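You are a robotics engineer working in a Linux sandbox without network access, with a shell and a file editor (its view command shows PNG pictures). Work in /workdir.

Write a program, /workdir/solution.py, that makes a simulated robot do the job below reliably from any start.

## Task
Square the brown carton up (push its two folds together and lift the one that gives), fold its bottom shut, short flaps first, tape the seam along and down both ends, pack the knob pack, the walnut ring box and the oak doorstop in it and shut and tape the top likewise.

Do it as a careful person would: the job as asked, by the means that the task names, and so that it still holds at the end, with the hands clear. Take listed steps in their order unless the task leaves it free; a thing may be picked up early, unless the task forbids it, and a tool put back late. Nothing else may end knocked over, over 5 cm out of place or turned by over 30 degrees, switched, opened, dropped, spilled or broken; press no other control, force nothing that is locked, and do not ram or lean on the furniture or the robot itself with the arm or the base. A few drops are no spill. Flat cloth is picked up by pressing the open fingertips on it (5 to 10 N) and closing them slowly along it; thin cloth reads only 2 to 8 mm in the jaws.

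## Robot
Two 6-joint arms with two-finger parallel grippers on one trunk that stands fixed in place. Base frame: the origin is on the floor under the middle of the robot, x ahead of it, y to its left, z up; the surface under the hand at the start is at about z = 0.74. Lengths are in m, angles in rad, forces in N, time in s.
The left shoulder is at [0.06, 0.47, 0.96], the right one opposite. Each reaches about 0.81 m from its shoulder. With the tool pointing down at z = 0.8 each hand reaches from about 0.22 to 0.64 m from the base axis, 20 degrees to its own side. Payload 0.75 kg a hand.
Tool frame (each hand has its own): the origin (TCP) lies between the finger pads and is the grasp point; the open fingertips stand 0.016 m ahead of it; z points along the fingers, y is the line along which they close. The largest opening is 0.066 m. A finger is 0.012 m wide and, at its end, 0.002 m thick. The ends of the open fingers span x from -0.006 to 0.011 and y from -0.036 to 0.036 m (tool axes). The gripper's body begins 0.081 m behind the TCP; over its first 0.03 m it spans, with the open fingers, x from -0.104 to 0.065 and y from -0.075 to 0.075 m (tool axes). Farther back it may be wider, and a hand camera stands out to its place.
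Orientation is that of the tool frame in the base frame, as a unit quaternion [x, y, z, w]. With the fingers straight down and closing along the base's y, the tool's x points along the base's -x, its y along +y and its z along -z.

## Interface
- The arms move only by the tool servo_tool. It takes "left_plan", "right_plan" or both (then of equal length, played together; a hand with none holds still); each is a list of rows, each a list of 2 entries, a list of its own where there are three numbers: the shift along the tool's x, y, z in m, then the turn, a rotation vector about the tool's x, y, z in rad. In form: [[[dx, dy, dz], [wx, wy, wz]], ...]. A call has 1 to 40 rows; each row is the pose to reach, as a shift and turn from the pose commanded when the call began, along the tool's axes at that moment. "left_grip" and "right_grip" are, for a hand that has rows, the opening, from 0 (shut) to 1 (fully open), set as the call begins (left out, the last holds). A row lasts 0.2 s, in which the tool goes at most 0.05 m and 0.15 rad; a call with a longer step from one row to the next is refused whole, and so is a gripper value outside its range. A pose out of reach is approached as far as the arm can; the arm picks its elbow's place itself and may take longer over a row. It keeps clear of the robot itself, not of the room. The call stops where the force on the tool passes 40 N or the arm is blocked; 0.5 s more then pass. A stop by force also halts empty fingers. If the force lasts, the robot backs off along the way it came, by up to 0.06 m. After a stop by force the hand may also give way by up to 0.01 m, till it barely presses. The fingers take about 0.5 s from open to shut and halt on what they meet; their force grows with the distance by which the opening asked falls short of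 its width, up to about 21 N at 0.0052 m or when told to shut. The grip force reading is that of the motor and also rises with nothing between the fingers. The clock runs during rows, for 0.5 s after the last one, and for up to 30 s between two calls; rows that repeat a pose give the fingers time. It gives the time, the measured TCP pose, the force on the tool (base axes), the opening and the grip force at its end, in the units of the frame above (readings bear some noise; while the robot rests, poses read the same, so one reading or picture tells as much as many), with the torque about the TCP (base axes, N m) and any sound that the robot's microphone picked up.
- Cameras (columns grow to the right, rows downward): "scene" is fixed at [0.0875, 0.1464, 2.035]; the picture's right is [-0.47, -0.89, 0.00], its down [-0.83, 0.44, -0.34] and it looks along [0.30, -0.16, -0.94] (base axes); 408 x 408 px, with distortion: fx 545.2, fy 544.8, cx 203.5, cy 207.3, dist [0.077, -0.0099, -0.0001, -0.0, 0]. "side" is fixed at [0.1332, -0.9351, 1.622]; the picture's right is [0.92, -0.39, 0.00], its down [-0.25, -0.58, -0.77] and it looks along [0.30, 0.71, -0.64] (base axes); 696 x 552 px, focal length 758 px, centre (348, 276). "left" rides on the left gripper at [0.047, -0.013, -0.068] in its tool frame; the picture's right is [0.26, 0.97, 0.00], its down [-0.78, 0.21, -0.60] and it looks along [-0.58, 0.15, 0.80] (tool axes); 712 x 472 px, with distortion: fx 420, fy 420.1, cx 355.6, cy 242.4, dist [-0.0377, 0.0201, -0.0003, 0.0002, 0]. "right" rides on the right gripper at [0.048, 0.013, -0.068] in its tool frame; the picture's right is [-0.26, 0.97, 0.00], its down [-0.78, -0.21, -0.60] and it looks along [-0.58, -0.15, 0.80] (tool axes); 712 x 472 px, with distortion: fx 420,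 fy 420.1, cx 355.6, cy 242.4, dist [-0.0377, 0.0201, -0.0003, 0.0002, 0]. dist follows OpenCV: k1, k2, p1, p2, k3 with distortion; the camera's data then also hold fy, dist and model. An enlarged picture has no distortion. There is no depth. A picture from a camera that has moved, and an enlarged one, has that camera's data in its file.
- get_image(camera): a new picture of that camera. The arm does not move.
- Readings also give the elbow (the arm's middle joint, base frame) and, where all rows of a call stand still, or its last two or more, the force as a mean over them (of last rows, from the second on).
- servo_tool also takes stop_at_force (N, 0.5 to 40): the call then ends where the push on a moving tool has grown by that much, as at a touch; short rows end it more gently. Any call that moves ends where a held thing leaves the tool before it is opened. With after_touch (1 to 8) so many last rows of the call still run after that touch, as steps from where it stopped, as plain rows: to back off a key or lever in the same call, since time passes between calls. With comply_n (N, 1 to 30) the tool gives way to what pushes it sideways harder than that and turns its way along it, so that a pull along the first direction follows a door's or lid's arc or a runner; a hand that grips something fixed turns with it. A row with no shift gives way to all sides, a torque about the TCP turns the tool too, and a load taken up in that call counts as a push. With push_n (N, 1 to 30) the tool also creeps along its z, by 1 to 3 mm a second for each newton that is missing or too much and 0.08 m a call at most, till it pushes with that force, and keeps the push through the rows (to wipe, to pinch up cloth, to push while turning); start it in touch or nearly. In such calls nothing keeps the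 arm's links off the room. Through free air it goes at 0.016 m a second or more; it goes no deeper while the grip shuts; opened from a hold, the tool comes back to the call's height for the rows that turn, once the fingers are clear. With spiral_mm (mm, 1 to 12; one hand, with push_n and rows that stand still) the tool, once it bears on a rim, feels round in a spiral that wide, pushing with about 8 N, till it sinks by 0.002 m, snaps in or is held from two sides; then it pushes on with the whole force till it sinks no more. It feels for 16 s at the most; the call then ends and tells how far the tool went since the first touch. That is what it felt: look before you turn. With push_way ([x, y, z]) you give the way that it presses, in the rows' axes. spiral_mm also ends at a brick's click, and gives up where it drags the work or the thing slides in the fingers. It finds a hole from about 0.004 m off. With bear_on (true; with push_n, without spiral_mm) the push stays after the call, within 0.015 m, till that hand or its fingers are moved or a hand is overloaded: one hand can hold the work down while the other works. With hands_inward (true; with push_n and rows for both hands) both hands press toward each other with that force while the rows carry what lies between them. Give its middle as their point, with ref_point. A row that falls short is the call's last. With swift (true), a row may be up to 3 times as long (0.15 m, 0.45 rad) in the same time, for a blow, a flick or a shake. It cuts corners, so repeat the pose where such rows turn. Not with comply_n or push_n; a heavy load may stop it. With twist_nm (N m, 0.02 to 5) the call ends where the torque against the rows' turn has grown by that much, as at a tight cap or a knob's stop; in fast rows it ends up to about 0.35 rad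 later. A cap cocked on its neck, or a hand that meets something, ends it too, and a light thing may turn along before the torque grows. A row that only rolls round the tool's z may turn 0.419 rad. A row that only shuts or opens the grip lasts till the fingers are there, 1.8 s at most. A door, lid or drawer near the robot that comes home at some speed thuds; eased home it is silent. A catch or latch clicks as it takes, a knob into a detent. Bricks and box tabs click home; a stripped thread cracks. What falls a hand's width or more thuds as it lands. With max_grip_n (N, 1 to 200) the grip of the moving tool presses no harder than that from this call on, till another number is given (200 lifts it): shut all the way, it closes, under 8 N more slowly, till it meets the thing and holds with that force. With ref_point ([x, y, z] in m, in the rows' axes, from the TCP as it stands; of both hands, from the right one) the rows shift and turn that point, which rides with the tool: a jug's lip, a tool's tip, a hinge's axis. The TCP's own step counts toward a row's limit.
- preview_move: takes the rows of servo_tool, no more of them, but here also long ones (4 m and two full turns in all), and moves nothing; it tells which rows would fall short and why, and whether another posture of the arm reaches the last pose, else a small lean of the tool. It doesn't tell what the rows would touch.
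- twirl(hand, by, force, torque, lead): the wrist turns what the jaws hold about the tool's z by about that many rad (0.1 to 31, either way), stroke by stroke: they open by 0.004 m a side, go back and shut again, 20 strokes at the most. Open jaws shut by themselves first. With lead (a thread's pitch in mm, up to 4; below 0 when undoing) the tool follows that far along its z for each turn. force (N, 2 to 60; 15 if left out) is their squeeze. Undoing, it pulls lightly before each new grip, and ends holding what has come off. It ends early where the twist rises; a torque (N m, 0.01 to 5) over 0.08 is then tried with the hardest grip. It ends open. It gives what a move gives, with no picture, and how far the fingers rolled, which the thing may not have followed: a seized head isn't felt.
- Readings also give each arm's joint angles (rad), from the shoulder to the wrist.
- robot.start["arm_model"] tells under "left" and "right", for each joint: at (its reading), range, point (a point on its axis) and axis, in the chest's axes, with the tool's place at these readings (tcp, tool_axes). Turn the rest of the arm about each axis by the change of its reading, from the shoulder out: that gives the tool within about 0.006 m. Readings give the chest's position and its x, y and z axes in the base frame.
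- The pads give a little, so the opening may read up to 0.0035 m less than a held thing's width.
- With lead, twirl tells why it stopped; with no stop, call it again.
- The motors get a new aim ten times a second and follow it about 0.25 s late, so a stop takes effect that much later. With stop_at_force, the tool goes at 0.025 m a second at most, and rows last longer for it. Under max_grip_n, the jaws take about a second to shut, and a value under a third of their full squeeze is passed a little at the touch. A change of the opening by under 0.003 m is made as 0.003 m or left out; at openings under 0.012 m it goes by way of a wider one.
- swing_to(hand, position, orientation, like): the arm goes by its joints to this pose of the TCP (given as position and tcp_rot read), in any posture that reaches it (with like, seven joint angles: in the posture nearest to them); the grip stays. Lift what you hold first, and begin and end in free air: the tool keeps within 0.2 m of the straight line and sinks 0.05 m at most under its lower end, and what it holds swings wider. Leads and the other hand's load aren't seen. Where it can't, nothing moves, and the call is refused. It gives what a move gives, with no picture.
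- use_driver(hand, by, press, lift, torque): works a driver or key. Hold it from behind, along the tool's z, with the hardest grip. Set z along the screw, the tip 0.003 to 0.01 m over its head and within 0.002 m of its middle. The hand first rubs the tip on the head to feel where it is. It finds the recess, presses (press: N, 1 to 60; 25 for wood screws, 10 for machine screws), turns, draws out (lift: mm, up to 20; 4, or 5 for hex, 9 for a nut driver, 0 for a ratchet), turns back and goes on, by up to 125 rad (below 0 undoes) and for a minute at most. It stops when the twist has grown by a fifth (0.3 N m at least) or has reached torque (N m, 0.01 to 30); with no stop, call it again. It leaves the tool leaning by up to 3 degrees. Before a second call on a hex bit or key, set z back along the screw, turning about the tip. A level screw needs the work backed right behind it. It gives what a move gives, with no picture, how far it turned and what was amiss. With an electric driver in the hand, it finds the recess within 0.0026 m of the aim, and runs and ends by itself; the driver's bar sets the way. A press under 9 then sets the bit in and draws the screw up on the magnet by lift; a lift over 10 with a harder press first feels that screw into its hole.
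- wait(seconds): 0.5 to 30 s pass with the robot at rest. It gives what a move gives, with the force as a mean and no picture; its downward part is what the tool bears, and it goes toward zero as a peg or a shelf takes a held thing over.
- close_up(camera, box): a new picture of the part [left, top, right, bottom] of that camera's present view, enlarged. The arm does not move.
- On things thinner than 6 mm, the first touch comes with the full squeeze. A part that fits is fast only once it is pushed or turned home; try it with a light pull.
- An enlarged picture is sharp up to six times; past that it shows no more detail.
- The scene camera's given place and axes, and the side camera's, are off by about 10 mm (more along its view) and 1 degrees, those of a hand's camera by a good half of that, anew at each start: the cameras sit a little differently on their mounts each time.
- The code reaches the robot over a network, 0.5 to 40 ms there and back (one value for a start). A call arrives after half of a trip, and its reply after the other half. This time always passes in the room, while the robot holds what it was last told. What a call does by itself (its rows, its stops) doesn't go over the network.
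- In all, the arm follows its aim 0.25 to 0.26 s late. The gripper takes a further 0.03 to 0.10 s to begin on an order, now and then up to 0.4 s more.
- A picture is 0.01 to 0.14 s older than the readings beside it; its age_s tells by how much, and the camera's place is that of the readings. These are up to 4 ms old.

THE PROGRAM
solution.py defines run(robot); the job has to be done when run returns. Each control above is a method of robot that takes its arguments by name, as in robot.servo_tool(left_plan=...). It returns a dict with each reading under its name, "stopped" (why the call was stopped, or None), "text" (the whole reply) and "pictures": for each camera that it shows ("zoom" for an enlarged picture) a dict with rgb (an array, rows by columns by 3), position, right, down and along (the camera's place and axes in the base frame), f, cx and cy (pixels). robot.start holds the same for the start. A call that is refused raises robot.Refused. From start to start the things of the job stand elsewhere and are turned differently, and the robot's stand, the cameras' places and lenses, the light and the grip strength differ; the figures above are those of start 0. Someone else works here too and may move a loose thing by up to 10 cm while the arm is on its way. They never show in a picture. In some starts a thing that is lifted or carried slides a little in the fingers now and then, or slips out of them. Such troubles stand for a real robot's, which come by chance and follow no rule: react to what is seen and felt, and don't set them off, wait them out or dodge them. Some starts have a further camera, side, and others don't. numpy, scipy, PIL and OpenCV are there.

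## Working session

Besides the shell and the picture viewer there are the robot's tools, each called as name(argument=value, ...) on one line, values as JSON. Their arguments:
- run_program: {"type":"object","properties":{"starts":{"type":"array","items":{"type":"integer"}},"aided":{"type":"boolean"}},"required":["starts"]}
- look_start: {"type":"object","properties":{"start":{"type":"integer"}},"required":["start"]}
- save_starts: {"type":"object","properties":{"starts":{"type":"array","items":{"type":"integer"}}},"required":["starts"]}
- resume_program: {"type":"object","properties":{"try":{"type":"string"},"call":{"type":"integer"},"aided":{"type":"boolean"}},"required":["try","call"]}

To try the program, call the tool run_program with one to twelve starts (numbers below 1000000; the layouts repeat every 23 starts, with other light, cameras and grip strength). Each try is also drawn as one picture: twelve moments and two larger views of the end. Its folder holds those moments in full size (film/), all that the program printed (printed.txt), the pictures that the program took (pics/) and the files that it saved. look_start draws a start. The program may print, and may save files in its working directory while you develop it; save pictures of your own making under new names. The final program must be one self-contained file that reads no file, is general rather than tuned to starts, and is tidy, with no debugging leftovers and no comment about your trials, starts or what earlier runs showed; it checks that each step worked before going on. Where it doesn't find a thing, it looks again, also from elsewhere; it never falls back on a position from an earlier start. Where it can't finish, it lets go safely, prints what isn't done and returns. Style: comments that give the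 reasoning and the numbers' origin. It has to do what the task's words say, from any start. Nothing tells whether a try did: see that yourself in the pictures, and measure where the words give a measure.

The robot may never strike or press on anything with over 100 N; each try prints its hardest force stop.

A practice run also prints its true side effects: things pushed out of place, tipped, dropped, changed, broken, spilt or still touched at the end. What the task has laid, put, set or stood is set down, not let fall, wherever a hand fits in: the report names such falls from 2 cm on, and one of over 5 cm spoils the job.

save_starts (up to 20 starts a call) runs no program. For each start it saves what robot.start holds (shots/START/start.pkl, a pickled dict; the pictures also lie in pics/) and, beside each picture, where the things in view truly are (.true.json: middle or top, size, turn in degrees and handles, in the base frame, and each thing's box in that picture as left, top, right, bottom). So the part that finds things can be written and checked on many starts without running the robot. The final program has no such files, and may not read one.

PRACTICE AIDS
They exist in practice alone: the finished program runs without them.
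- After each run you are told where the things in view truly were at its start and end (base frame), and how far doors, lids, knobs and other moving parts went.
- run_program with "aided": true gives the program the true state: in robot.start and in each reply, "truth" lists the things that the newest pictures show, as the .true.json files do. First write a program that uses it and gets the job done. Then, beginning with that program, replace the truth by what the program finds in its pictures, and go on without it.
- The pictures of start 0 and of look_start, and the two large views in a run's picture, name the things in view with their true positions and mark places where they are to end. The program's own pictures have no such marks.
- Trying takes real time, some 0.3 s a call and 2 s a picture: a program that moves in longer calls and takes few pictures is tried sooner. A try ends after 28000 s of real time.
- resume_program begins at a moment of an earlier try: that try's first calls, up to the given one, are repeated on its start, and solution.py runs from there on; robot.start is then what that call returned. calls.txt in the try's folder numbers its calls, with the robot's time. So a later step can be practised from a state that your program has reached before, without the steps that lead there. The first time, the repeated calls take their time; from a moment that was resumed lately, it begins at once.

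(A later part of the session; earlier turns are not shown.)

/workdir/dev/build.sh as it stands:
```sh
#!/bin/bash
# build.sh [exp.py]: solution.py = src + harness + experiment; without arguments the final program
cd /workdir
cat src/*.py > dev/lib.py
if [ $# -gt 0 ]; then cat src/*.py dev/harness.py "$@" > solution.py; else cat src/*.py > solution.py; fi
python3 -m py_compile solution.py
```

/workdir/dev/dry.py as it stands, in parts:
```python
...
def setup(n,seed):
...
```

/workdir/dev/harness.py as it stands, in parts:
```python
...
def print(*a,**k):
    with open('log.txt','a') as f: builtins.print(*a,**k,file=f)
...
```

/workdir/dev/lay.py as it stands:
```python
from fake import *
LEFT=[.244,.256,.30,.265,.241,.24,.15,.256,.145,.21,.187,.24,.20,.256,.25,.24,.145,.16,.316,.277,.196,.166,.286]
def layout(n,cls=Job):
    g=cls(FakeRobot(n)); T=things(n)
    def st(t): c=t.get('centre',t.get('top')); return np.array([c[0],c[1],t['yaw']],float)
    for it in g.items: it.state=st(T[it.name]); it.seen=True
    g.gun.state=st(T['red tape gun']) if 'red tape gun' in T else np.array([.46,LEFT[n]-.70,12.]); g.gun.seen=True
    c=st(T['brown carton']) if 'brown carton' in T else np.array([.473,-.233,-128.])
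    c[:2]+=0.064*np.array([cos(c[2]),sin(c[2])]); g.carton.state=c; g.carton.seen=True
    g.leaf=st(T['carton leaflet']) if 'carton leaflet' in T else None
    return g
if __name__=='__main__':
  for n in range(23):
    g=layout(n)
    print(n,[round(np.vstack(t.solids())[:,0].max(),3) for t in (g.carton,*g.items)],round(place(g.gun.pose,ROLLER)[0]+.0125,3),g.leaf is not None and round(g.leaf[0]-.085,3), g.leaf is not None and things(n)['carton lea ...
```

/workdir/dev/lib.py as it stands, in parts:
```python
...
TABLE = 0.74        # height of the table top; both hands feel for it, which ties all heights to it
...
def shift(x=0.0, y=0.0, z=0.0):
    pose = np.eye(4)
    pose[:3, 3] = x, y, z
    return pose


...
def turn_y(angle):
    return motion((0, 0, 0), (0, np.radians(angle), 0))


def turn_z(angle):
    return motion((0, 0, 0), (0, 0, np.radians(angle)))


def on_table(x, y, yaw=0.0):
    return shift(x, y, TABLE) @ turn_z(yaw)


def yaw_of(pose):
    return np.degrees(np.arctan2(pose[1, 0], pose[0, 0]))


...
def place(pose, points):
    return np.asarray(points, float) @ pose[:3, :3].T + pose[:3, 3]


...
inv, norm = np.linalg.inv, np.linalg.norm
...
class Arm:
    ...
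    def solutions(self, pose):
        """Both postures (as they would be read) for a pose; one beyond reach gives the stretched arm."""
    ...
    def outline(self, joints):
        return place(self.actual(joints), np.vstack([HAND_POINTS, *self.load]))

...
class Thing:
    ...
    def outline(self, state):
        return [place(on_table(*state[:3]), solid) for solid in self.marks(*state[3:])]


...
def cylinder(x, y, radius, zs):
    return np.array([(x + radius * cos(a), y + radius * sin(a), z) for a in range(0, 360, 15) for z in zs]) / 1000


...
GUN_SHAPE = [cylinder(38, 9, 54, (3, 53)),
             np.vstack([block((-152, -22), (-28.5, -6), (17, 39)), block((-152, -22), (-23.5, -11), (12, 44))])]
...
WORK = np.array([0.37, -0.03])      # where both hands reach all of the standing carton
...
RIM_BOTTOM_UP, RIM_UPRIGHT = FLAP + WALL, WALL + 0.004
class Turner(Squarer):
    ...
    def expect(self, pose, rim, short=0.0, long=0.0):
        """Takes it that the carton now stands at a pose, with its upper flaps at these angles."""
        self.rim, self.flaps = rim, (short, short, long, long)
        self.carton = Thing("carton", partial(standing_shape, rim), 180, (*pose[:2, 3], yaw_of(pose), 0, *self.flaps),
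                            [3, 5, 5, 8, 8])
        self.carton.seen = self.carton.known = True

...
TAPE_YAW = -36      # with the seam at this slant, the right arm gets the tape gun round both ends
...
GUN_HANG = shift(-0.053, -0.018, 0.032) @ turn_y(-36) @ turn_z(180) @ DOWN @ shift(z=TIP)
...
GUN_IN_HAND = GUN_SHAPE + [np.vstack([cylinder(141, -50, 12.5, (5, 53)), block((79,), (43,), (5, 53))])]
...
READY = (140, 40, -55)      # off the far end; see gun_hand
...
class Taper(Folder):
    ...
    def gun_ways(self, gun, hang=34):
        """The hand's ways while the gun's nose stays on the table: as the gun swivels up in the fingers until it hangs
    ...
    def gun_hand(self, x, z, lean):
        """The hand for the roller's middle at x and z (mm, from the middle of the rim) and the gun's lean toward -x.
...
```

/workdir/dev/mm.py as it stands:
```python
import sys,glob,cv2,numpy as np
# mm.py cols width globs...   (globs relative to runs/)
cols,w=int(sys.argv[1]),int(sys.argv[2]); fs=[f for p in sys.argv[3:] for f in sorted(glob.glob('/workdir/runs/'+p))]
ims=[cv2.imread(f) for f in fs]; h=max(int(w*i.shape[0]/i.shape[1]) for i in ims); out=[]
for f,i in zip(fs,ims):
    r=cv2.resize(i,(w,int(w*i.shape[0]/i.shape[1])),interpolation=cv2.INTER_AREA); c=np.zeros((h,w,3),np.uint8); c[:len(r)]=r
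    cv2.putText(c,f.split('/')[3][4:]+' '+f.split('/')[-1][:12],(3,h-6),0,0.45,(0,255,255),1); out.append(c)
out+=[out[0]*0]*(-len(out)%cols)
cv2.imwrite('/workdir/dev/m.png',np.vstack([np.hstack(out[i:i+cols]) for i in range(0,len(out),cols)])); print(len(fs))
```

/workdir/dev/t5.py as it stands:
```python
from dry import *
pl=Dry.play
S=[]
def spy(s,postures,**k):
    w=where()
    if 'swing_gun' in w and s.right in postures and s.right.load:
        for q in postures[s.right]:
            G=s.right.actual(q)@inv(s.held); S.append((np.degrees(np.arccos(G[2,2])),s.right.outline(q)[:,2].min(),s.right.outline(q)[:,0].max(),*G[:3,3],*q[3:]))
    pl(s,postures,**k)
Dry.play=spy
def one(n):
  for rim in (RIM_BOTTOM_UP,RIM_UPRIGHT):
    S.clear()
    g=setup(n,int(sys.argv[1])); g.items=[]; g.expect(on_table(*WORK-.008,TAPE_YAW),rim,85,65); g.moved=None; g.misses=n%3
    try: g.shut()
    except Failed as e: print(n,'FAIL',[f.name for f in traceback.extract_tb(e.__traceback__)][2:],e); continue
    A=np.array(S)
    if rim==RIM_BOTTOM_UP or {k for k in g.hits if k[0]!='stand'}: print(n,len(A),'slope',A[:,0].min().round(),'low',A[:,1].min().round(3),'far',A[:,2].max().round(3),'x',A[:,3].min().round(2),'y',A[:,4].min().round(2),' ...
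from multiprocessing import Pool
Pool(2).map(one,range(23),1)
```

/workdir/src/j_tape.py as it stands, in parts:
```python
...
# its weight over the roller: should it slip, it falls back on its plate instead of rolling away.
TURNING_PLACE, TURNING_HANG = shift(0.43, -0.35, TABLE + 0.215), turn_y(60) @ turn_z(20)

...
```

run_program(starts=[45,52,54,56,57,58], aided=true)

```text
start 45: the program ran to its end; ended at 723 s after 393 calls; force stops 0; side effects: parcel gun on the floor; picture: runs/103_start45/film.png
truly, at the start (base frame, m): brown carton middle [0.39, -0.124, 0.742], turned -98.0 degrees; knob pack middle [0.551, 0.024, 0.756], turned 0.0 degrees; brown carton inside top [0.349, -0.118, 0.808], turned -98.0 degrees; walnut ring box middle [0.576, 0.191, 0.759], turned -159.0 degrees; oak doorstop middle [0.368, 0.101, 0.757], turned -85.0 degrees; brown carton front bottom flap middle [0.31, -0.113, 0.742], turned to 0.0 degrees (shut 90.0, open 0.0); brown carton back bottom flap middle [0.292, -0.241, 0.75], turned to 0.0 degrees (shut 90.0, open 0.0); brown carton left bottom flap middle [0.318, -0.083, 0.748], turned to 0.0 degrees (shut 90.0, open 0.0); brown carton back wall middle [0.373, -0.253, 0.75], turned to 178.0 degrees (shut 90.0, open 0.0); brown carton left wall middle [0.395, -0.094, 0.748], turned to 2.0 degrees (shut 90.0, open 0.0); brown carton right bottom flap middle [0.292, -0.272, 0.744], turned to -0.0 degrees (shut 90.0, open 0.0); brown carton right wall middle [0.368, -0.283, 0.744], turned to 2.0 degrees (shut 90.0, open 0.0); brown carton left top flap middle [0.471, -0.105, 0.748], turned to 0.0 degrees (shut 90.0, open 0.0); brown carton front top flap middle [0.471, -0.135, 0.742], turned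 to 0.0 degrees (shut 90.0, open 0.0); brown carton back top flap middle [0.453, -0.264, 0.75], turned to 0.0 degrees (shut 90.0, open 0.0); brown carton right top flap middle [0.445, -0.293, 0.744], turned to -0.0 degrees (shut 90.0, open 0.0)
truly, at the end (base frame, m): brown carton middle [0.305, -0.079, 0.854], turned -37.0 degrees; knob pack middle [0.574, -0.29, 0.756], turned -60.0 degrees; brown carton inside top [0.345, -0.026, 0.896], turned -37.0 degrees; walnut ring box middle [0.576, 0.191, 0.759], turned -159.0 degrees; oak doorstop middle [0.492, 0.182, 0.757], turned -90.0 degrees
truly, parts that move: brown carton front bottom flap turns from 90 (shut) to 0 (open) degrees: 0 at the start, 0 to 0.8 on the way, 0.5 at the end; brown carton back bottom flap turns from 90 (shut) to 0 (open) degrees: 0 at the start, 0 to 1.7 on the way, 1.4 at the end; brown carton left bottom flap turns from 90 (shut) to 0 (open) degrees: 0 at the start, -12.5 to 1.7 on the way, 1.4 at the end; brown carton back wall turns from 90 (shut) to 0 (open) degrees: 178 at the start, 45 to 178 on the way, 110.1 at the end; brown carton left wall turns from 90 (shut) to 0 (open) degrees: 2 at the start, 2 to 135.1 on the way, 69.9 at the end; brown carton right bottom flap turns from 90 (shut) to 0 (open) degrees: -0 at the start, -10.8 to 1.2 on the way, 0.4 at the end; brown carton right wall turns from 90 (shut) to 0 (open) degrees: 2 at the start, 2 to 135.1 on the way, 69.9 at the end; brown carton left top flap turns from 90 (shut) to 0 (open) degrees: 0 at the start, 0 to 0 on the way, 0 at the end

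start 52: the program ran to its end; ended at 771 s after 421 calls; force stops 0; side effects: none; picture: runs/103_start52/film.png
truly, at the start (base frame, m): brown carton middle [0.321, -0.143, 0.742], turned -101.0 degrees; knob pack middle [0.517, -0.065, 0.756], turned -52.0 degrees; brown carton inside top [0.28, -0.135, 0.808], turned -101.0 degrees; walnut ring box middle [0.358, 0.026, 0.759], turned 142.0 degrees; oak doorstop middle [0.488, 0.101, 0.757], turned -169.0 degrees; brown carton back top flap middle [0.376, -0.286, 0.75], turned to 0.0 degrees (shut 90.0, open 0.0); brown carton left wall middle [0.327, -0.114, 0.748], turned to 2.0 degrees (shut 90.0, open 0.0); brown carton left bottom flap middle [0.251, -0.099, 0.748], turned to 0.0 degrees (shut 90.0, open 0.0); brown carton back wall middle [0.297, -0.271, 0.75], turned to 178.0 degrees (shut 90.0, open 0.0); brown carton front top flap middle [0.401, -0.159, 0.742], turned to 0.0 degrees (shut 90.0, open 0.0); brown carton left top flap middle [0.403, -0.128, 0.748], turned to 0.0 degrees (shut 90.0, open 0.0); brown carton front bottom flap middle [0.241, -0.128, 0.742], turned to 0.0 degrees (shut 90.0, open 0.0); brown carton back bottom flap middle [0.217, -0.255, 0.75], turned to 0.0 degrees (shut 90.0, open 0.0); carton leaflet middle [0.706, -0.254, 0.873], turned -90.0 degrees; red tape gun middle [0.415, -0.544, 0.769], turned 15.0 degrees; drawer leaflet middle [0.711, 0.2, 0.873], turned 90.0 degrees
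truly, at the end (base frame, m): brown carton middle [0.307, -0.084, 0.854], turned -36.0 degrees; knob pack middle [0.502, -0.376, 0.756], turned -133.0 degrees; brown carton inside top [0.346, -0.03, 0.896], turned -36.0 degrees; walnut ring box middle [0.561, -0.529, 0.759], turned 97.0 degrees; oak doorstop middle [0.547, -0.261, 0.757], turned 131.0 degrees; red tape gun middle [0.422, -0.465, 0.789], turned 10.0 degrees
truly, parts that move: brown carton back top flap turns from 90 (shut) to 0 (open) degrees: 0 at the start, -0.3 to 0.4 on the way, 0.4 at the end; brown carton left wall turns from 90 (shut) to 0 (open) degrees: 2 at the start, 2 to 135 on the way, 71.4 at the end; brown carton left bottom flap turns from 90 (shut) to 0 (open) degrees: 0 at the start, -12.1 to 0.9 on the way, 0.9 at the end; brown carton back wall turns from 90 (shut) to 0 (open) degrees: 178 at the start, 45 to 178 on the way, 108.6 at the end; brown carton front top flap turns from 90 (shut) to 0 (open) degrees: 0 at the start, 0 to 0.6 on the way, 0.2 at the end; brown carton left top flap turns from 90 (shut) to 0 (open) degrees: 0 at the start, 0 to 0 on the way, 0 at the end; brown carton front bottom flap turns from 90 (shut) to 0 (open) degrees: 0 at the start, 0 to 1.1 on the way, 1.1 at the end; brown carton back bottom flap turns from 90 (shut) to 0 (open) degrees: 0 at the start, 0 to 0.3 on the way, 0.3 at the end

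start 54: the program ran to its end; ended at 688 s after 366 calls; force stops 0; side effects: none; picture: runs/103_start54/film.png
truly, at the start (base frame, m): brown carton middle [0.353, -0.218, 0.742], turned -78.0 degrees; knob pack middle [0.548, -0.03, 0.756], turned -77.0 degrees; brown carton inside top [0.312, -0.227, 0.808], turned -78.0 degrees; walnut ring box middle [0.552, 0.094, 0.759], turned -135.0 degrees; oak doorstop middle [0.367, 0.046, 0.757], turned 115.0 degrees; brown carton back wall middle [0.381, -0.345, 0.75], turned to 178.0 degrees (shut 90.0, open 0.0); brown carton back bottom flap middle [0.302, -0.363, 0.75], turned to 0.0 degrees (shut 90.0, open 0.0); brown carton right wall middle [0.388, -0.375, 0.744], turned to 2.0 degrees (shut 90.0, open 0.0); brown carton back top flap middle [0.461, -0.328, 0.75], turned to 0.0 degrees (shut 90.0, open 0.0); brown carton right bottom flap middle [0.312, -0.391, 0.744], turned to -0.0 degrees (shut 90.0, open 0.0); red tape gun middle [0.426, -0.504, 0.769], turned 10.0 degrees; brown carton left wall middle [0.347, -0.189, 0.748], turned to 2.0 degrees (shut 90.0, open 0.0); brown carton front bottom flap middle [0.274, -0.236, 0.742], turned to 0.0 degrees (shut 90.0, open 0.0); brown carton front top flap middle [0.433, -0.201, 0.742], turned to 0.0 degrees (shut 90.0, open 0.0); brown carton left bottom flap middle [0.271, -0.205, 0.748], turned to 0.0 degrees (shut 90.0, open 0.0); brown carton left top flap middle [0.423, -0.172, 0.748], turned to 0.0 degrees (shut 90.0, open 0.0)
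truly, at the end (base frame, m): brown carton middle [0.304, -0.087, 0.854], turned -37.0 degrees; knob pack middle [0.257, -0.437, 0.756], turned -31.0 degrees; brown carton inside top [0.344, -0.033, 0.896], turned -37.0 degrees; walnut ring box middle [0.552, 0.094, 0.759], turned -135.0 degrees; oak doorstop middle [0.551, -0.348, 0.757], turned -91.0 degrees; red tape gun middle [0.221, -0.332, 0.767], turned 83.0 degrees
truly, parts that move: brown carton back wall turns from 90 (shut) to 0 (open) degrees: 178 at the start, 45 to 178 on the way, 107.6 at the end; brown carton back bottom flap turns from 90 (shut) to 0 (open) degrees: 0 at the start, 0 to 0.8 on the way, 0.8 at the end; brown carton right wall turns from 90 (shut) to 0 (open) degrees: 2 at the start, 2 to 135.1 on the way, 72.4 at the end; brown carton back top flap turns from 90 (shut) to 0 (open) degrees: 0 at the start, -0.2 to 1 on the way, 1 at the end; brown carton right bottom flap turns from 90 (shut) to 0 (open) degrees: -0 at the start, -11.7 to 1.4 on the way, 1.4 at the end; brown carton left wall turns from 90 (shut) to 0 (open) degrees: 2 at the start, 2 to 135 on the way, 72.4 at the end; brown carton front bottom flap turns from 90 (shut) to 0 (open) degrees: 0 at the start, 0 to 1.5 on the way, 1 at the end; brown carton front top flap turns from 90 (shut) to 0 (open) degrees: 0 at the start, -0.5 to 0.2 on the way, 0.2 at the end

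start 56: the program ran to its end; ended at 936 s after 518 calls; force stops 0; side effects: parcel gun is still touched; picture: runs/103_start56/film.png
truly, at the start (base frame, m): brown carton middle [0.455, -0.186, 0.742], turned -74.0 degrees; knob pack middle [0.524, 0.018, 0.756], turned 136.0 degrees; brown carton inside top [0.415, -0.198, 0.808], turned -74.0 degrees; walnut ring box middle [0.325, -0.009, 0.759], turned 9.0 degrees; oak doorstop middle [0.459, 0.124, 0.757], turned 167.0 degrees; brown carton back bottom flap middle [0.412, -0.333, 0.75], turned to 0.0 degrees (shut 90.0, open 0.0); brown carton back wall middle [0.491, -0.311, 0.75], turned to 178.0 degrees (shut 90.0, open 0.0); brown carton right bottom flap middle [0.424, -0.361, 0.744], turned to -0.0 degrees (shut 90.0, open 0.0); brown carton front bottom flap middle [0.377, -0.208, 0.742], turned to 0.0 degrees (shut 90.0, open 0.0); brown carton back top flap middle [0.569, -0.289, 0.75], turned to 0.0 degrees (shut 90.0, open 0.0); red tape gun middle [0.457, -0.491, 0.769], turned 5.0 degrees; brown carton right top flap middle [0.573, -0.319, 0.744], turned to -0.0 degrees (shut 90.0, open 0.0); brown carton left bottom flap middle [0.373, -0.178, 0.748], turned to 0.0 degrees (shut 90.0, open 0.0); brown carton left wall middle [0.447, -0.157, 0.748], turned to 2.0 degrees (shut 90.0, open 0.0); brown carton front top flap middle [0.533, -0.164, 0.742], turned to 0.0 degrees (shut 90.0, open 0.0); brown carton left top flap middle [0.522, -0.136, 0.748], turned to 0.0 degrees (shut 90.0, open 0.0)
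truly, at the end (base frame, m): brown carton middle [0.306, -0.081, 0.854], turned -36.0 degrees; knob pack middle [0.621, -0.212, 0.756], turned -1.0 degrees; brown carton inside top [0.345, -0.027, 0.896], turned -36.0 degrees; walnut ring box middle [0.605, 0.157, 0.759], turned 31.0 degrees; oak doorstop middle [0.49, 0.153, 0.757], turned 0.0 degrees; red tape gun middle [0.226, -0.331, 0.754], turned -85.0 degrees
truly, parts that move: brown carton back bottom flap turns from 90 (shut) to 0 (open) degrees: 0 at the start, 0 to 1.6 on the way, 1.4 at the end; brown carton back wall turns from 90 (shut) to 0 (open) degrees: 178 at the start, 45 to 178 on the way, 105.9 at the end; brown carton right bottom flap turns from 90 (shut) to 0 (open) degrees: -0 at the start, -10.5 to 1.2 on the way, 1 at the end; brown carton front bottom flap turns from 90 (shut) to 0 (open) degrees: 0 at the start, 0 to 1.1 on the way, 1 at the end; brown carton back top flap turns from 90 (shut) to 0 (open) degrees: 0 at the start, 0 to 1.4 on the way, 1.4 at the end; brown carton right top flap turns from 90 (shut) to 0 (open) degrees: -0 at the start, -0 to -0 on the way, -0 at the end; brown carton left bottom flap turns from 90 (shut) to 0 (open) degrees: 0 at the start, -10.8 to 1.5 on the way, 0.6 at the end; brown carton left wall turns from 90 (shut) to 0 (open) degrees: 2 at the start, 2 to 135 on the way, 74.1 at the end

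start 57: the program ran to its end; ended at 711 s after 397 calls; force stops 0; side effects: parcel gun on the floor; picture: runs/103_start57/film.png
truly, at the start (base frame, m): brown carton middle [0.413, -0.073, 0.742], turned -68.0 degrees; knob pack middle [0.596, 0.124, 0.756], turned -99.0 degrees; brown carton inside top [0.374, -0.089, 0.808], turned -68.0 degrees; walnut ring box middle [0.349, 0.153, 0.759], turned 140.0 degrees; oak doorstop middle [0.467, 0.135, 0.757], turned -4.0 degrees; brown carton left bottom flap middle [0.33, -0.074, 0.748], turned to 0.0 degrees (shut 90.0, open 0.0); brown carton front bottom flap middle [0.337, -0.104, 0.742], turned to 0.0 degrees (shut 90.0, open 0.0); brown carton left wall middle [0.402, -0.045, 0.748], turned to 2.0 degrees (shut 90.0, open 0.0); brown carton back bottom flap middle [0.386, -0.224, 0.75], turned to 0.0 degrees (shut 90.0, open 0.0); brown carton back wall middle [0.461, -0.194, 0.75], turned to 178.0 degrees (shut 90.0, open 0.0); brown carton left top flap middle [0.473, -0.017, 0.748], turned to 0.0 degrees (shut 90.0, open 0.0); brown carton front top flap middle [0.488, -0.043, 0.742], turned to 0.0 degrees (shut 90.0, open 0.0); brown carton back top flap middle [0.537, -0.164, 0.75], turned to 0.0 degrees (shut 90.0, open 0.0); red tape gun middle [0.466, -0.434, 0.769], turned 25.0 degrees; carton leaflet middle [0.754, -0.147, 0.873], turned -88.0 degrees; drawer leaflet middle [0.761, 0.3, 0.873], turned 90.0 degrees
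truly, at the end (base frame, m): brown carton middle [0.308, -0.079, 0.854], turned -36.0 degrees; knob pack middle [0.596, 0.124, 0.756], turned -99.0 degrees; brown carton inside top [0.347, -0.025, 0.896], turned -36.0 degrees; walnut ring box middle [0.609, -0.309, 0.759], turned 30.0 degrees; oak doorstop middle [0.505, 0.217, 0.757], turned 1.0 degrees
truly, parts that move: brown carton left bottom flap turns from 90 (shut) to 0 (open) degrees: 0 at the start, -11.8 to 1.5 on the way, 1.4 at the end; brown carton front bottom flap turns from 90 (shut) to 0 (open) degrees: 0 at the start, 0 to 1.1 on the way, 0.7 at the end; brown carton left wall turns from 90 (shut) to 0 (open) degrees: 2 at the start, 2 to 135 on the way, 68.6 at the end; brown carton back bottom flap turns from 90 (shut) to 0 (open) degrees: 0 at the start, 0 to 1.6 on the way, 1.4 at the end; brown carton back wall turns from 90 (shut) to 0 (open) degrees: 178 at the start, 45 to 178 on the way, 111.4 at the end; brown carton left top flap turns from 90 (shut) to 0 (open) degrees: 0 at the start, 0 to 0 on the way, 0 at the end; brown carton front top flap turns from 90 (shut) to 0 (open) degrees: 0 at the start, -0.4 to 0.6 on the way, -0.1 at the end; brown carton back top flap turns from 90 (shut) to 0 (open) degrees: 0 at the start, -0.1 to 1 on the way, 1 at the end

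start 58: the program ran to its end; ended at 732 s after 396 calls; force stops 0; side effects: none; picture: runs/103_start58/film.png
truly, at the start (base frame, m): brown carton middle [0.415, -0.146, 0.742], turned -78.0 degrees; knob pack middle [0.491, 0.047, 0.756], turned 176.0 degrees; brown carton inside top [0.373, -0.155, 0.808], turned -78.0 degrees; walnut ring box middle [0.545, 0.129, 0.759], turned -49.0 degrees; oak doorstop middle [0.336, 0.127, 0.757], turned 179.0 degrees; brown carton back bottom flap middle [0.362, -0.29, 0.75], turned to 0.0 degrees (shut 90.0, open 0.0); brown carton front bottom flap middle [0.335, -0.163, 0.742], turned to 0.0 degrees (shut 90.0, open 0.0); brown carton left bottom flap middle [0.333, -0.133, 0.748], turned to 0.0 degrees (shut 90.0, open 0.0); brown carton back wall middle [0.442, -0.273, 0.75], turned to 178.0 degrees (shut 90.0, open 0.0); brown carton left wall middle [0.408, -0.117, 0.748], turned to 2.0 degrees (shut 90.0, open 0.0); brown carton back top flap middle [0.521, -0.256, 0.75], turned to 0.0 degrees (shut 90.0, open 0.0); brown carton front top flap middle [0.494, -0.129, 0.742], turned to 0.0 degrees (shut 90.0, open 0.0); brown carton left top flap middle [0.484, -0.1, 0.748], turned to 0.0 degrees (shut 90.0, open 0.0); red tape gun middle [0.421, -0.497, 0.769], turned 10.0 degrees; carton leaflet middle [0.711, -0.205, 0.873], turned -88.0 degrees
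truly, at the end (base frame, m): brown carton middle [0.308, -0.082, 0.854], turned -36.0 degrees; knob pack middle [0.459, 0.145, 0.756], turned 92.0 degrees; brown carton inside top [0.347, -0.028, 0.896], turned -36.0 degrees; walnut ring box middle [0.545, 0.129, 0.759], turned -49.0 degrees; oak doorstop middle [0.548, -0.382, 0.757], turned 122.0 degrees; red tape gun middle [0.446, -0.556, 0.781], turned 106.0 degrees
truly, parts that move: brown carton back bottom flap turns from 90 (shut) to 0 (open) degrees: 0 at the start, 0 to 1.6 on the way, 1.4 at the end; brown carton front bottom flap turns from 90 (shut) to 0 (open) degrees: 0 at the start, 0 to 1.6 on the way, 1 at the end; brown carton left bottom flap turns from 90 (shut) to 0 (open) degrees: 0 at the start, -10.2 to 1 on the way, 0.6 at the end; brown carton back wall turns from 90 (shut) to 0 (open) degrees: 178 at the start, 45 to 178 on the way, 113.5 at the end; brown carton left wall turns from 90 (shut) to 0 (open) degrees: 2 at the start, 2 to 135 on the way, 66.5 at the end; brown carton back top flap turns from 90 (shut) to 0 (open) degrees: 0 at the start, -0.4 to 1.6 on the way, 1.6 at the end; brown carton front top flap turns from 90 (shut) to 0 (open) degrees: 0 at the start, -0.6 to 0.7 on the way, -0.6 at the end; brown carton left top flap turns from 90 (shut) to 0 (open) degrees: 0 at the start, 0 to 0 on the way, 0 at the end
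```

```bash
cd /workdir; for d in runs/103_*; do echo $d; grep -E "GUN|FAIL|LOST|STOP" $d/log.txt | cut -c1-140; done; python3 dev/mm.py 5 330 '103_start*/shot_*_0.jpg'
```

```text
runs/103_start45
293 before B.3 GUN [ 440 -327  960] yaw 102.0 tilt 59 age 0
294 after B.3 GUN [ 440 -327  960] yaw 102.0 tilt 59 age 1
339 FAIL tidy_gun>find_gun>find : the tape gun is not to be seen
385 FAIL tidy_gun>find_gun>find : the tape gun is not to be seen
LOST
runs/103_start52
321 before F.3 GUN [ 528 -365  904] yaw 139.0 tilt 87 age 0
322 after F.3 GUN [ 524 -358  903] yaw 177.0 tilt 90 age 0
367 FAIL tidy_gun>find_gun>find : the tape gun is not to be seen
413 FAIL tidy_gun>find_gun>find : the tape gun is not to be seen
LOST
runs/103_start54
292 before B.3 GUN [ 443 -330  958] yaw 90.0 tilt 59 age 0
293 after B.3 GUN [ 220 -330  779] yaw 84.0 tilt 171 age 0
325 FAIL tidy_gun>find_gun>turn_gun_over>settle : row 1 (row 1: the arm would meet the robot's body; short by 0.009 m and 0.0 rad)
358 FAIL tidy_gun>find_gun>turn_gun_over>settle : row 1 (row 1: the arm would meet the robot's body; short by 0.007 m and 0.0 rad)
LOST
runs/103_start56
356 before F.85 GUN [ 395 -321  932] yaw -141.0 tilt 91 age 0
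357 after F.85 GUN [ 387 -329  901] yaw -142.0 tilt 90 age 0
399 tidied GUN [ 451 -491  769] yaw 5.0 tilt 0 age 0
418 before B.3 GUN [ 441 -332  954] yaw 88.0 tilt 64 age 0
419 after B.3 GUN [ 227 -331  755] yaw -83.0 tilt 87 age 0
465 FAIL tidy_gun>find_gun>find : the tape gun is not to be seen
511 FAIL tidy_gun>find_gun>find : the tape gun is not to be seen
LOST
runs/103_start57
296 before B.85 GUN [ 403 -332  952] yaw -175.0 tilt 56 age 0
297 after B.85 GUN [ 403 -332  952] yaw -175.0 tilt 56 age 1
343 FAIL tidy_gun>find_gun>find : the tape gun is not to be seen
389 FAIL tidy_gun>find_gun>find : the tape gun is not to be seen
LOST
runs/103_start58
295 before B.85 GUN [ 409 -331  952] yaw 171.0 tilt 57 age 0
296 after B.85 GUN [ 446 -556  781] yaw 106.0 tilt 90 age 0
342 FAIL tidy_gun>find_gun>find : the tape gun is not to be seen
388 FAIL tidy_gun>find_gun>find : the tape gun is not to be seen
LOST
19
```

View /workdir/dev/m.png

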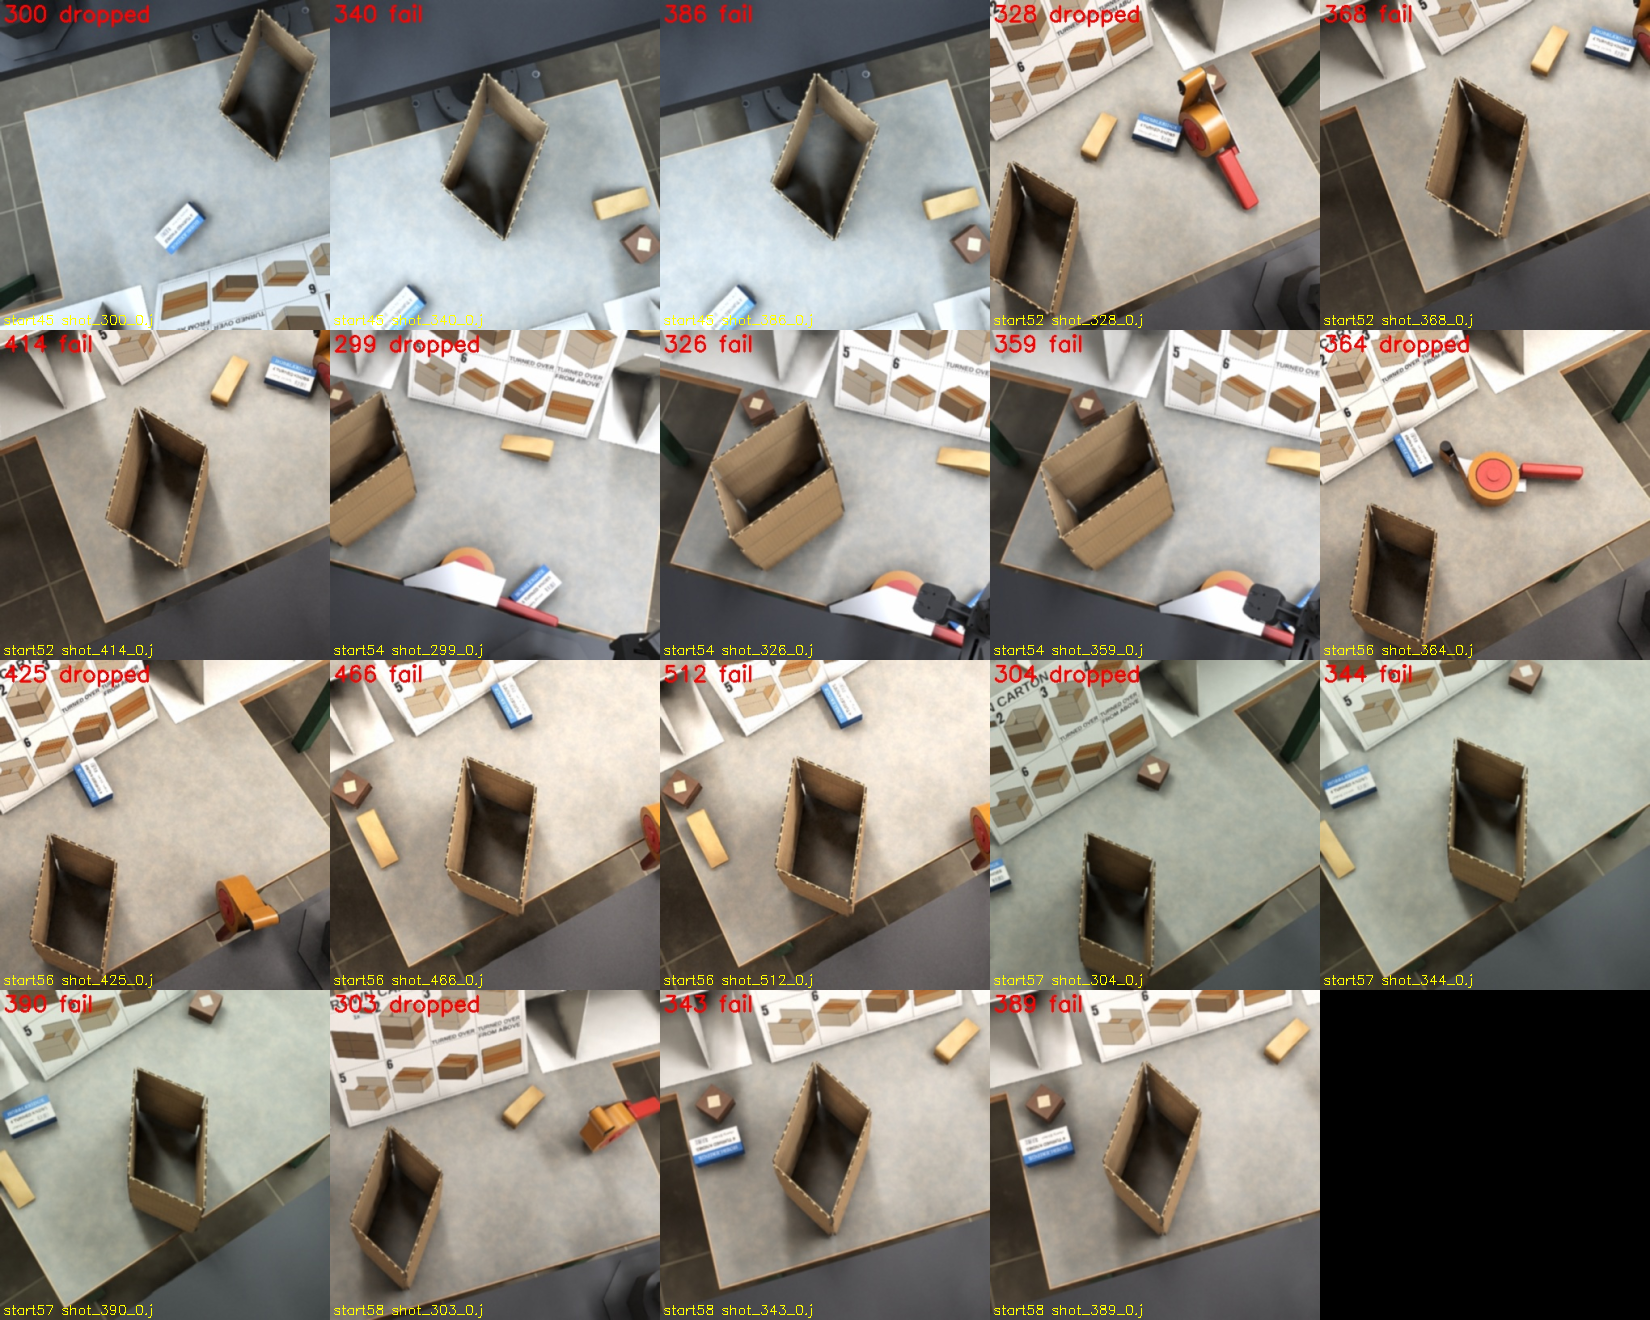

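```bash
cd /workdir/dev; cat > fall.py <<'E'
from lib import *
import sys
plate=np.array([(x,y,z) for x,y in[(-39,-33),(-39,24),(68,24),(146,-44),(140,-54)] for z in(0,)])/1e3
parts=[(cylinder(38,9,54,(3,53)),.16),(plate,.06),(GUN_SHAPE[1],.06),(cylinder(141,-50,12.5,(3,53))[::3],.025)]
P=np.vstack([p for p,_ in parts]+[cylinder(38,9,14,(58,))[::4]]); M=sum(m for _,m in parts)
C=sum(p.mean(0)*m for p,m in parts)/M
I=sum(m*(sum(((d@d)*np.eye(3)-np.outer(d,d)) for d in (p.mean(0)-C)+(p-p.mean(0))*.72)/len(p)) for p,m in parts); Ii=inv(I); P=P-C
def sim(poses,mu=.7,T=1.6,dt=4e-4,rng=np.random.default_rng(0)):
    R=np.array([p[:3,:3] for p in poses]); x=np.array([place(p,C) for p in poses]); x0=x.copy(); v=rng.normal(0,.05,x.shape); w=rng.normal(0,.5,x.shape)
    for _ in range(int(T/dt)):
        r=P@R.transpose(0,2,1); d=-(x[:,None,2]+r[...,2]); i,j=np.nonzero(d>0); F=np.zeros_like(x); Tq=F.copy()
        if len(i):
            rc=r[i,j]; u=v[i]+np.cross(w[i],rc); n=np.bincount(i,minlength=len(x))[i]
            fn=np.maximum(8000*d[i,j]-45*u[:,2],0)/n; ut=u[:,:2]; f=np.c_[-mu*fn[:,None]*ut/np.sqrt((ut**2).sum(1,keepdims=True)+.03**2),fn]
            np.add.at(F,i,f); np.add.at(Tq,i,np.cross(rc,f))
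        v+=dt*(F/M-(0,0,9.81)); x+=dt*v
        wb=np.einsum('nji,nj->ni',R,w); wb+=dt*(np.einsum('nji,nj->ni',R,Tq)-np.cross(wb,wb@I))@Ii; w=np.einsum('nij,nj->ni',R,wb)
        R=Rotation.from_rotvec(w*dt).as_matrix()@R
    return x-x0,np.degrees(np.arccos(R[:,2,2].clip(-1,1)))
rng=np.random.default_rng(1); N=12
cases=[(t,l,h) for t in(56,66,80) for l in(0,20,35,50,65,80) for h in (.055,)]+[(68,0,.09),(60,50,.02),(60,50,.12),(60,20,.02)]
poses=[]
for t,l,h in cases:
    for _ in range(N):
        p=turn_y(t+rng.normal(0,3))@turn_z(l+rng.normal(0,3)); poses.append(shift(z=h-place(p,P+C)[:,2].min())@p)
d,t=sim(poses); print('com',C.round(3))
for k,c in enumerate(cases):
    D,Tt=d[k*N:k*N+N],t[k*N:k*N+N]; print(c,'up',(Tt<20).sum(),'rim',((Tt>20)&(Tt<160)).sum(),'flip',(Tt>160).sum(),'move',(D[:,:2].mean(0)*100).round(),'max',(norm(D[:,:2],axis=1).max()*100).round())
E
time python3 fall.py
```

```text
com [ 0.025 -0.006  0.022]
(56, 0, 0.055) up 12 rim 0 flip 0 move [-12.   1.] max 13.0
(56, 20, 0.055) up 12 rim 0 flip 0 move [-9. -3.] max 12.0
(56, 35, 0.055) up 12 rim 0 flip 0 move [-7. -4.] max 9.0
(56, 50, 0.055) up 12 rim 0 flip 0 move [-6. -3.] max 8.0
(56, 65, 0.055) up 12 rim 0 flip 0 move [-5. -2.] max 6.0
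(56, 80, 0.055) up 12 rim 0 flip 0 move [-3. -1.] max 5.0
(66, 0, 0.055) up 4 rim 8 flip 0 move [-11.  11.] max 19.0
(66, 20, 0.055) up 11 rim 1 flip 0 move [-12.  -3.] max 21.0
(66, 35, 0.055) up 12 rim 0 flip 0 move [-8. -5.] max 11.0
(66, 50, 0.055) up 12 rim 0 flip 0 move [-6. -4.] max 8.0
(66, 65, 0.055) up 11 rim 1 flip 0 move [-4. -3.] max 7.0
(66, 80, 0.055) up 11 rim 1 flip 0 move [-4. -1.] max 5.0
(80, 0, 0.055) up 1 rim 11 flip 0 move [-4. 17.] max 19.0
(80, 20, 0.055) up 5 rim 7 flip 0 move [-8.  4.] max 22.0
(80, 35, 0.055) up 4 rim 8 flip 0 move [-2. -9.] max 12.0
(80, 50, 0.055) up 3 rim 9 flip 0 move [-1. -6.] max 10.0
(80, 65, 0.055) up 2 rim 10 flip 0 move [-1. -4.] max 7.0
(80, 80, 0.055) up 0 rim 12 flip 0 move [ 0. -2.] max 4.0
(68, 0, 0.09) up 2 rim 10 flip 0 move [-9. 14.] max 20.0
(60, 50, 0.02) up 12 rim 0 flip 0 move [-6. -3.] max 8.0
(60, 50, 0.12) up 12 rim 0 flip 0 move [-7. -5.] max 11.0
(60, 20, 0.02) up 12 rim 0 flip 0 move [-9. -4.] max 14.0
real	0m2.241s
user	0m2.318s
sys	0m0.081s
```

```bash
cd /workdir/dev; sed -i 's/(3,53)),.16)/(3,53)),.45)/; s/for t in(56,66,80)/for t in(56,62,68)/' fall.py; python3 fall.py; cd ..; sed -i 's/turn_y(60) @ turn_z(20)/turn_y(58) @ turn_z(55)/' src/j_tape.py; dev/build.sh; cd dev; OMP_NUM_THREADS=1 timeout 500 python3 t5.py 0 | cut -c1-200 | tail -25
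```

```text
com [0.031 0.001 0.025]
(56, 0, 0.055) up 12 rim 0 flip 0 move [-12.   3.] max 14.0
(56, 20, 0.055) up 12 rim 0 flip 0 move [-11.  -2.] max 13.0
(56, 35, 0.055) up 12 rim 0 flip 0 move [-8. -3.] max 10.0
(56, 50, 0.055) up 12 rim 0 flip 0 move [-7. -3.] max 9.0
(56, 65, 0.055) up 12 rim 0 flip 0 move [-5. -3.] max 7.0
(56, 80, 0.055) up 12 rim 0 flip 0 move [-4. -1.] max 6.0
(62, 0, 0.055) up 3 rim 9 flip 0 move [-9. 11.] max 19.0
(62, 20, 0.055) up 11 rim 1 flip 0 move [-12.  -1.] max 20.0
(62, 35, 0.055) up 12 rim 0 flip 0 move [-8. -4.] max 11.0
(62, 50, 0.055) up 12 rim 0 flip 0 move [-7. -4.] max 10.0
(62, 65, 0.055) up 12 rim 0 flip 0 move [-6. -3.] max 8.0
(62, 80, 0.055) up 12 rim 0 flip 0 move [-4. -1.] max 6.0
(68, 0, 0.055) up 1 rim 11 flip 0 move [-6. 14.] max 18.0
(68, 20, 0.055) up 9 rim 3 flip 0 move [-13.   3.] max 20.0
(68, 35, 0.055) up 12 rim 0 flip 0 move [-9. -5.] max 12.0
(68, 50, 0.055) up 9 rim 3 flip 0 move [-5. -6.] max 9.0
(68, 65, 0.055) up 6 rim 6 flip 0 move [-3. -4.] max 8.0
(68, 80, 0.055) up 9 rim 3 flip 0 move [-4. -2.] max 7.0
(68, 0, 0.09) up 1 rim 11 flip 0 move [-6. 16.] max 20.0
(60, 50, 0.02) up 12 rim 0 flip 0 move [-7. -3.] max 9.0
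(60, 50, 0.12) up 12 rim 0 flip 0 move [-9. -6.] max 12.0
(60, 20, 0.02) up 12 rim 0 flip 0 move [-11.  -3.] max 16.0
1 110 slope 38.0 low 0.798 far 0.667 x 0.37 y -0.44 z 0.96 q5 0.9 {}
0 108 slope 41.0 low 0.795 far 0.67 x 0.37 y -0.45 z 0.95 q5 0.9 {}
2 160 slope 38.0 low 0.806 far 0.667 x 0.02 y -0.59 z 1.0 q5 0.9 {}
3 178 slope 5.0 low 0.796 far 0.674 x 0.37 y -0.44 z 0.95 q5 0.9 {}
4 105 slope 40.0 low 0.811 far 0.665 x 0.37 y -0.45 z 0.96 q5 0.8 {}
5 110 slope 43.0 low 0.806 far 0.659 x 0.37 y -0.4 z 0.96 q5 0.8 {}
6 100 slope 50.0 low 0.814 far 0.66 x 0.37 y -0.53 z 0.96 q5 0.8 {}
7 157 slope 36.0 low 0.81 far 0.668 x 0.02 y -0.59 z 1.0 q5 0.9 {}
8 109 slope 41.0 low 0.824 far 0.662 x 0.37 y -0.5 z 0.96 q5 0.8 {}
9 106 slope 43.0 low 0.822 far 0.662 x 0.37 y -0.53 z 0.96 q5 0.7 {}
10 108 slope 40.0 low 0.784 far 0.671 x 0.37 y -0.49 z 0.96 q5 0.9 {}
11 108 slope 38.0 low 0.806 far 0.663 x 0.37 y -0.45 z 0.96 q5 0.8 {}
12 106 slope 37.0 low 0.815 far 0.665 x 0.37 y -0.49 z 0.96 q5 0.8 {}
13 110 slope 40.0 low 0.791 far 0.67 x 0.37 y -0.45 z 0.96 q5 0.9 {}
14 107 slope 43.0 low 0.809 far 0.66 x 0.37 y -0.43 z 0.96 q5 0.6 {}
15 106 slope 40.0 low 0.812 far 0.661 x 0.37 y -0.43 z 0.96 q5 0.8 {}
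16 105 slope 40.0 low 0.811 far 0.662 x 0.37 y -0.54 z 0.96 q5 0.7 {}
17 112 slope 42.0 low 0.801 far 0.669 x 0.37 y -0.48 z 0.96 q5 0.8 {}
18 174 slope 4.0 low 0.803 far 0.664 x 0.37 y -0.4 z 0.95 q5 0.9 {}
19 112 slope 38.0 low 0.807 far 0.667 x 0.37 y -0.41 z 0.95 q5 0.9 {}
20 104 slope 40.0 low 0.795 far 0.671 x 0.37 y -0.5 z 0.95 q5 0.9 {}
21 135 slope 34.0 low 0.807 far 0.665 x 0.02 y -0.58 z 0.99 q5 0.8 {}
22 112 slope 40.0 low 0.799 far 0.666 x 0.37 y -0.41 z 0.96 q5 0.9 {}
```

```bash
cd /workdir/dev; cat > t11.py <<'E'
from dry import *
g=setup(0,0); g.items=[]; g.expect(on_table(*WORK-.008,TAPE_YAW),RIM_BOTTOM_UP,85,65); g.moved=None; arm=g.right; arm.errors[:]=0
print(arm.limits.T); g.held=GUN_HANG@turn_y(0)
for n,pose in (('home',g.gun_ways(g.gun.pose)[1][-1]),('end',g.gun_hand(150,70,0)),('ready',g.gun_hand(*READY)),('back',g.gun_hand(-60,110,0))):
    G=pose@inv(g.held); print(n,G[:3,3].round(2),'psi',round(yaw_of(G@turn_y(-90))),max(arm.solutions(pose),key=lambda j:j[4]).round(2))
for lean in (0,20,35,45,55):
  for x in (.43,):
    o=[]
    for psi in range(-30,181,30):
        h=shift(x,-.35,TABLE+.215)@turn_z(psi)@turn_y(58)@turn_z(lean)@g.held; q=max(arm.solutions(h),key=lambda j:j[4]); arm.load=[place(inv(g.held),s) for s in GUN_IN_HAND]
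        o.append('%d:(%.1f %.1f %.1f|%.2f)'%(psi,*q[3:],arm.outline(q)[:,0].max()))
    print(lean,*o)
E
python3 t11.py
```

```text
[[-3.034 -1.795  0.055 -3.034 -1.813 -3.034]
 [ 3.034  1.202  3.087  3.034  2.179  3.034]]
home [ 0.44 -0.45  0.96] psi 14 [ 0.05  0.34  1.29 -0.08  1.89  2.94]
end [ 0.54 -0.13  1.11] psi -126 [ 0.5   0.15  1.3   0.48  0.86 -0.6 ]
ready [ 0.61 -0.18  0.98] psi -126 [ 0.1   0.74  0.99  1.25  1.34 -0.6 ]
back [ 0.37 -0.01  1.15] psi -126 [ 1.05  0.04  1.31 -0.11  0.86  0.13]
0 -30:(0.2 1.8 -2.5|0.54) 0:(0.1 1.9 -2.9|0.56) 30:(-0.1 1.9 2.9|0.57) 60:(-0.2 1.8 2.5|0.54) 90:(-0.3 1.6 2.0|0.53) 120:(-0.4 1.4 1.6|0.51) 150:(-0.4 1.2 1.1|0.52) 180:(-0.2 1.0 0.5|0.51)
20 -30:(0.4 1.6 -2.9|0.55) 0:(0.3 1.8 3.0|0.56) 30:(0.1 2.0 2.6|0.59) 60:(-0.1 2.0 2.1|0.58) 90:(-0.3 1.9 1.7|0.57) 120:(-0.4 1.7 1.3|0.56) 150:(-0.5 1.4 1.0|0.54) 180:(-0.4 1.1 0.5|0.50)
35 -30:(0.5 1.6 3.1|0.56) 0:(0.4 1.9 2.8|0.57) 30:(0.2 2.1 2.4|0.62) 60:(-0.1 2.2 1.9|0.61) 90:(-0.3 2.1 1.5|0.60) 120:(-0.5 1.8 1.1|0.59) 150:(-0.6 1.5 0.8|0.55) 180:(-0.6 1.2 0.5|0.49)
45 -30:(0.6 1.6 2.9|0.57) 0:(0.4 1.9 2.6|0.58) 30:(0.2 2.2 2.2|0.64) 60:(-0.0 2.3 1.8|0.64) 90:(-0.3 2.2 1.3|0.63) 120:(-0.5 1.9 1.0|0.61) 150:(-0.6 1.6 0.7|0.55) 180:(-0.7 1.2 0.5|0.48)
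55 -30:(0.7 1.6 2.7|0.58) 0:(0.5 1.9 2.4|0.60) 30:(0.3 2.3 2.1|0.65) 60:(-0.0 2.5 1.6|0.66) 90:(-0.4 2.4 1.1|0.65) 120:(-0.6 2.0 0.8|0.62) 150:(-0.7 1.7 0.6|0.55) 180:(-0.8 1.3 0.4|0.46)
```

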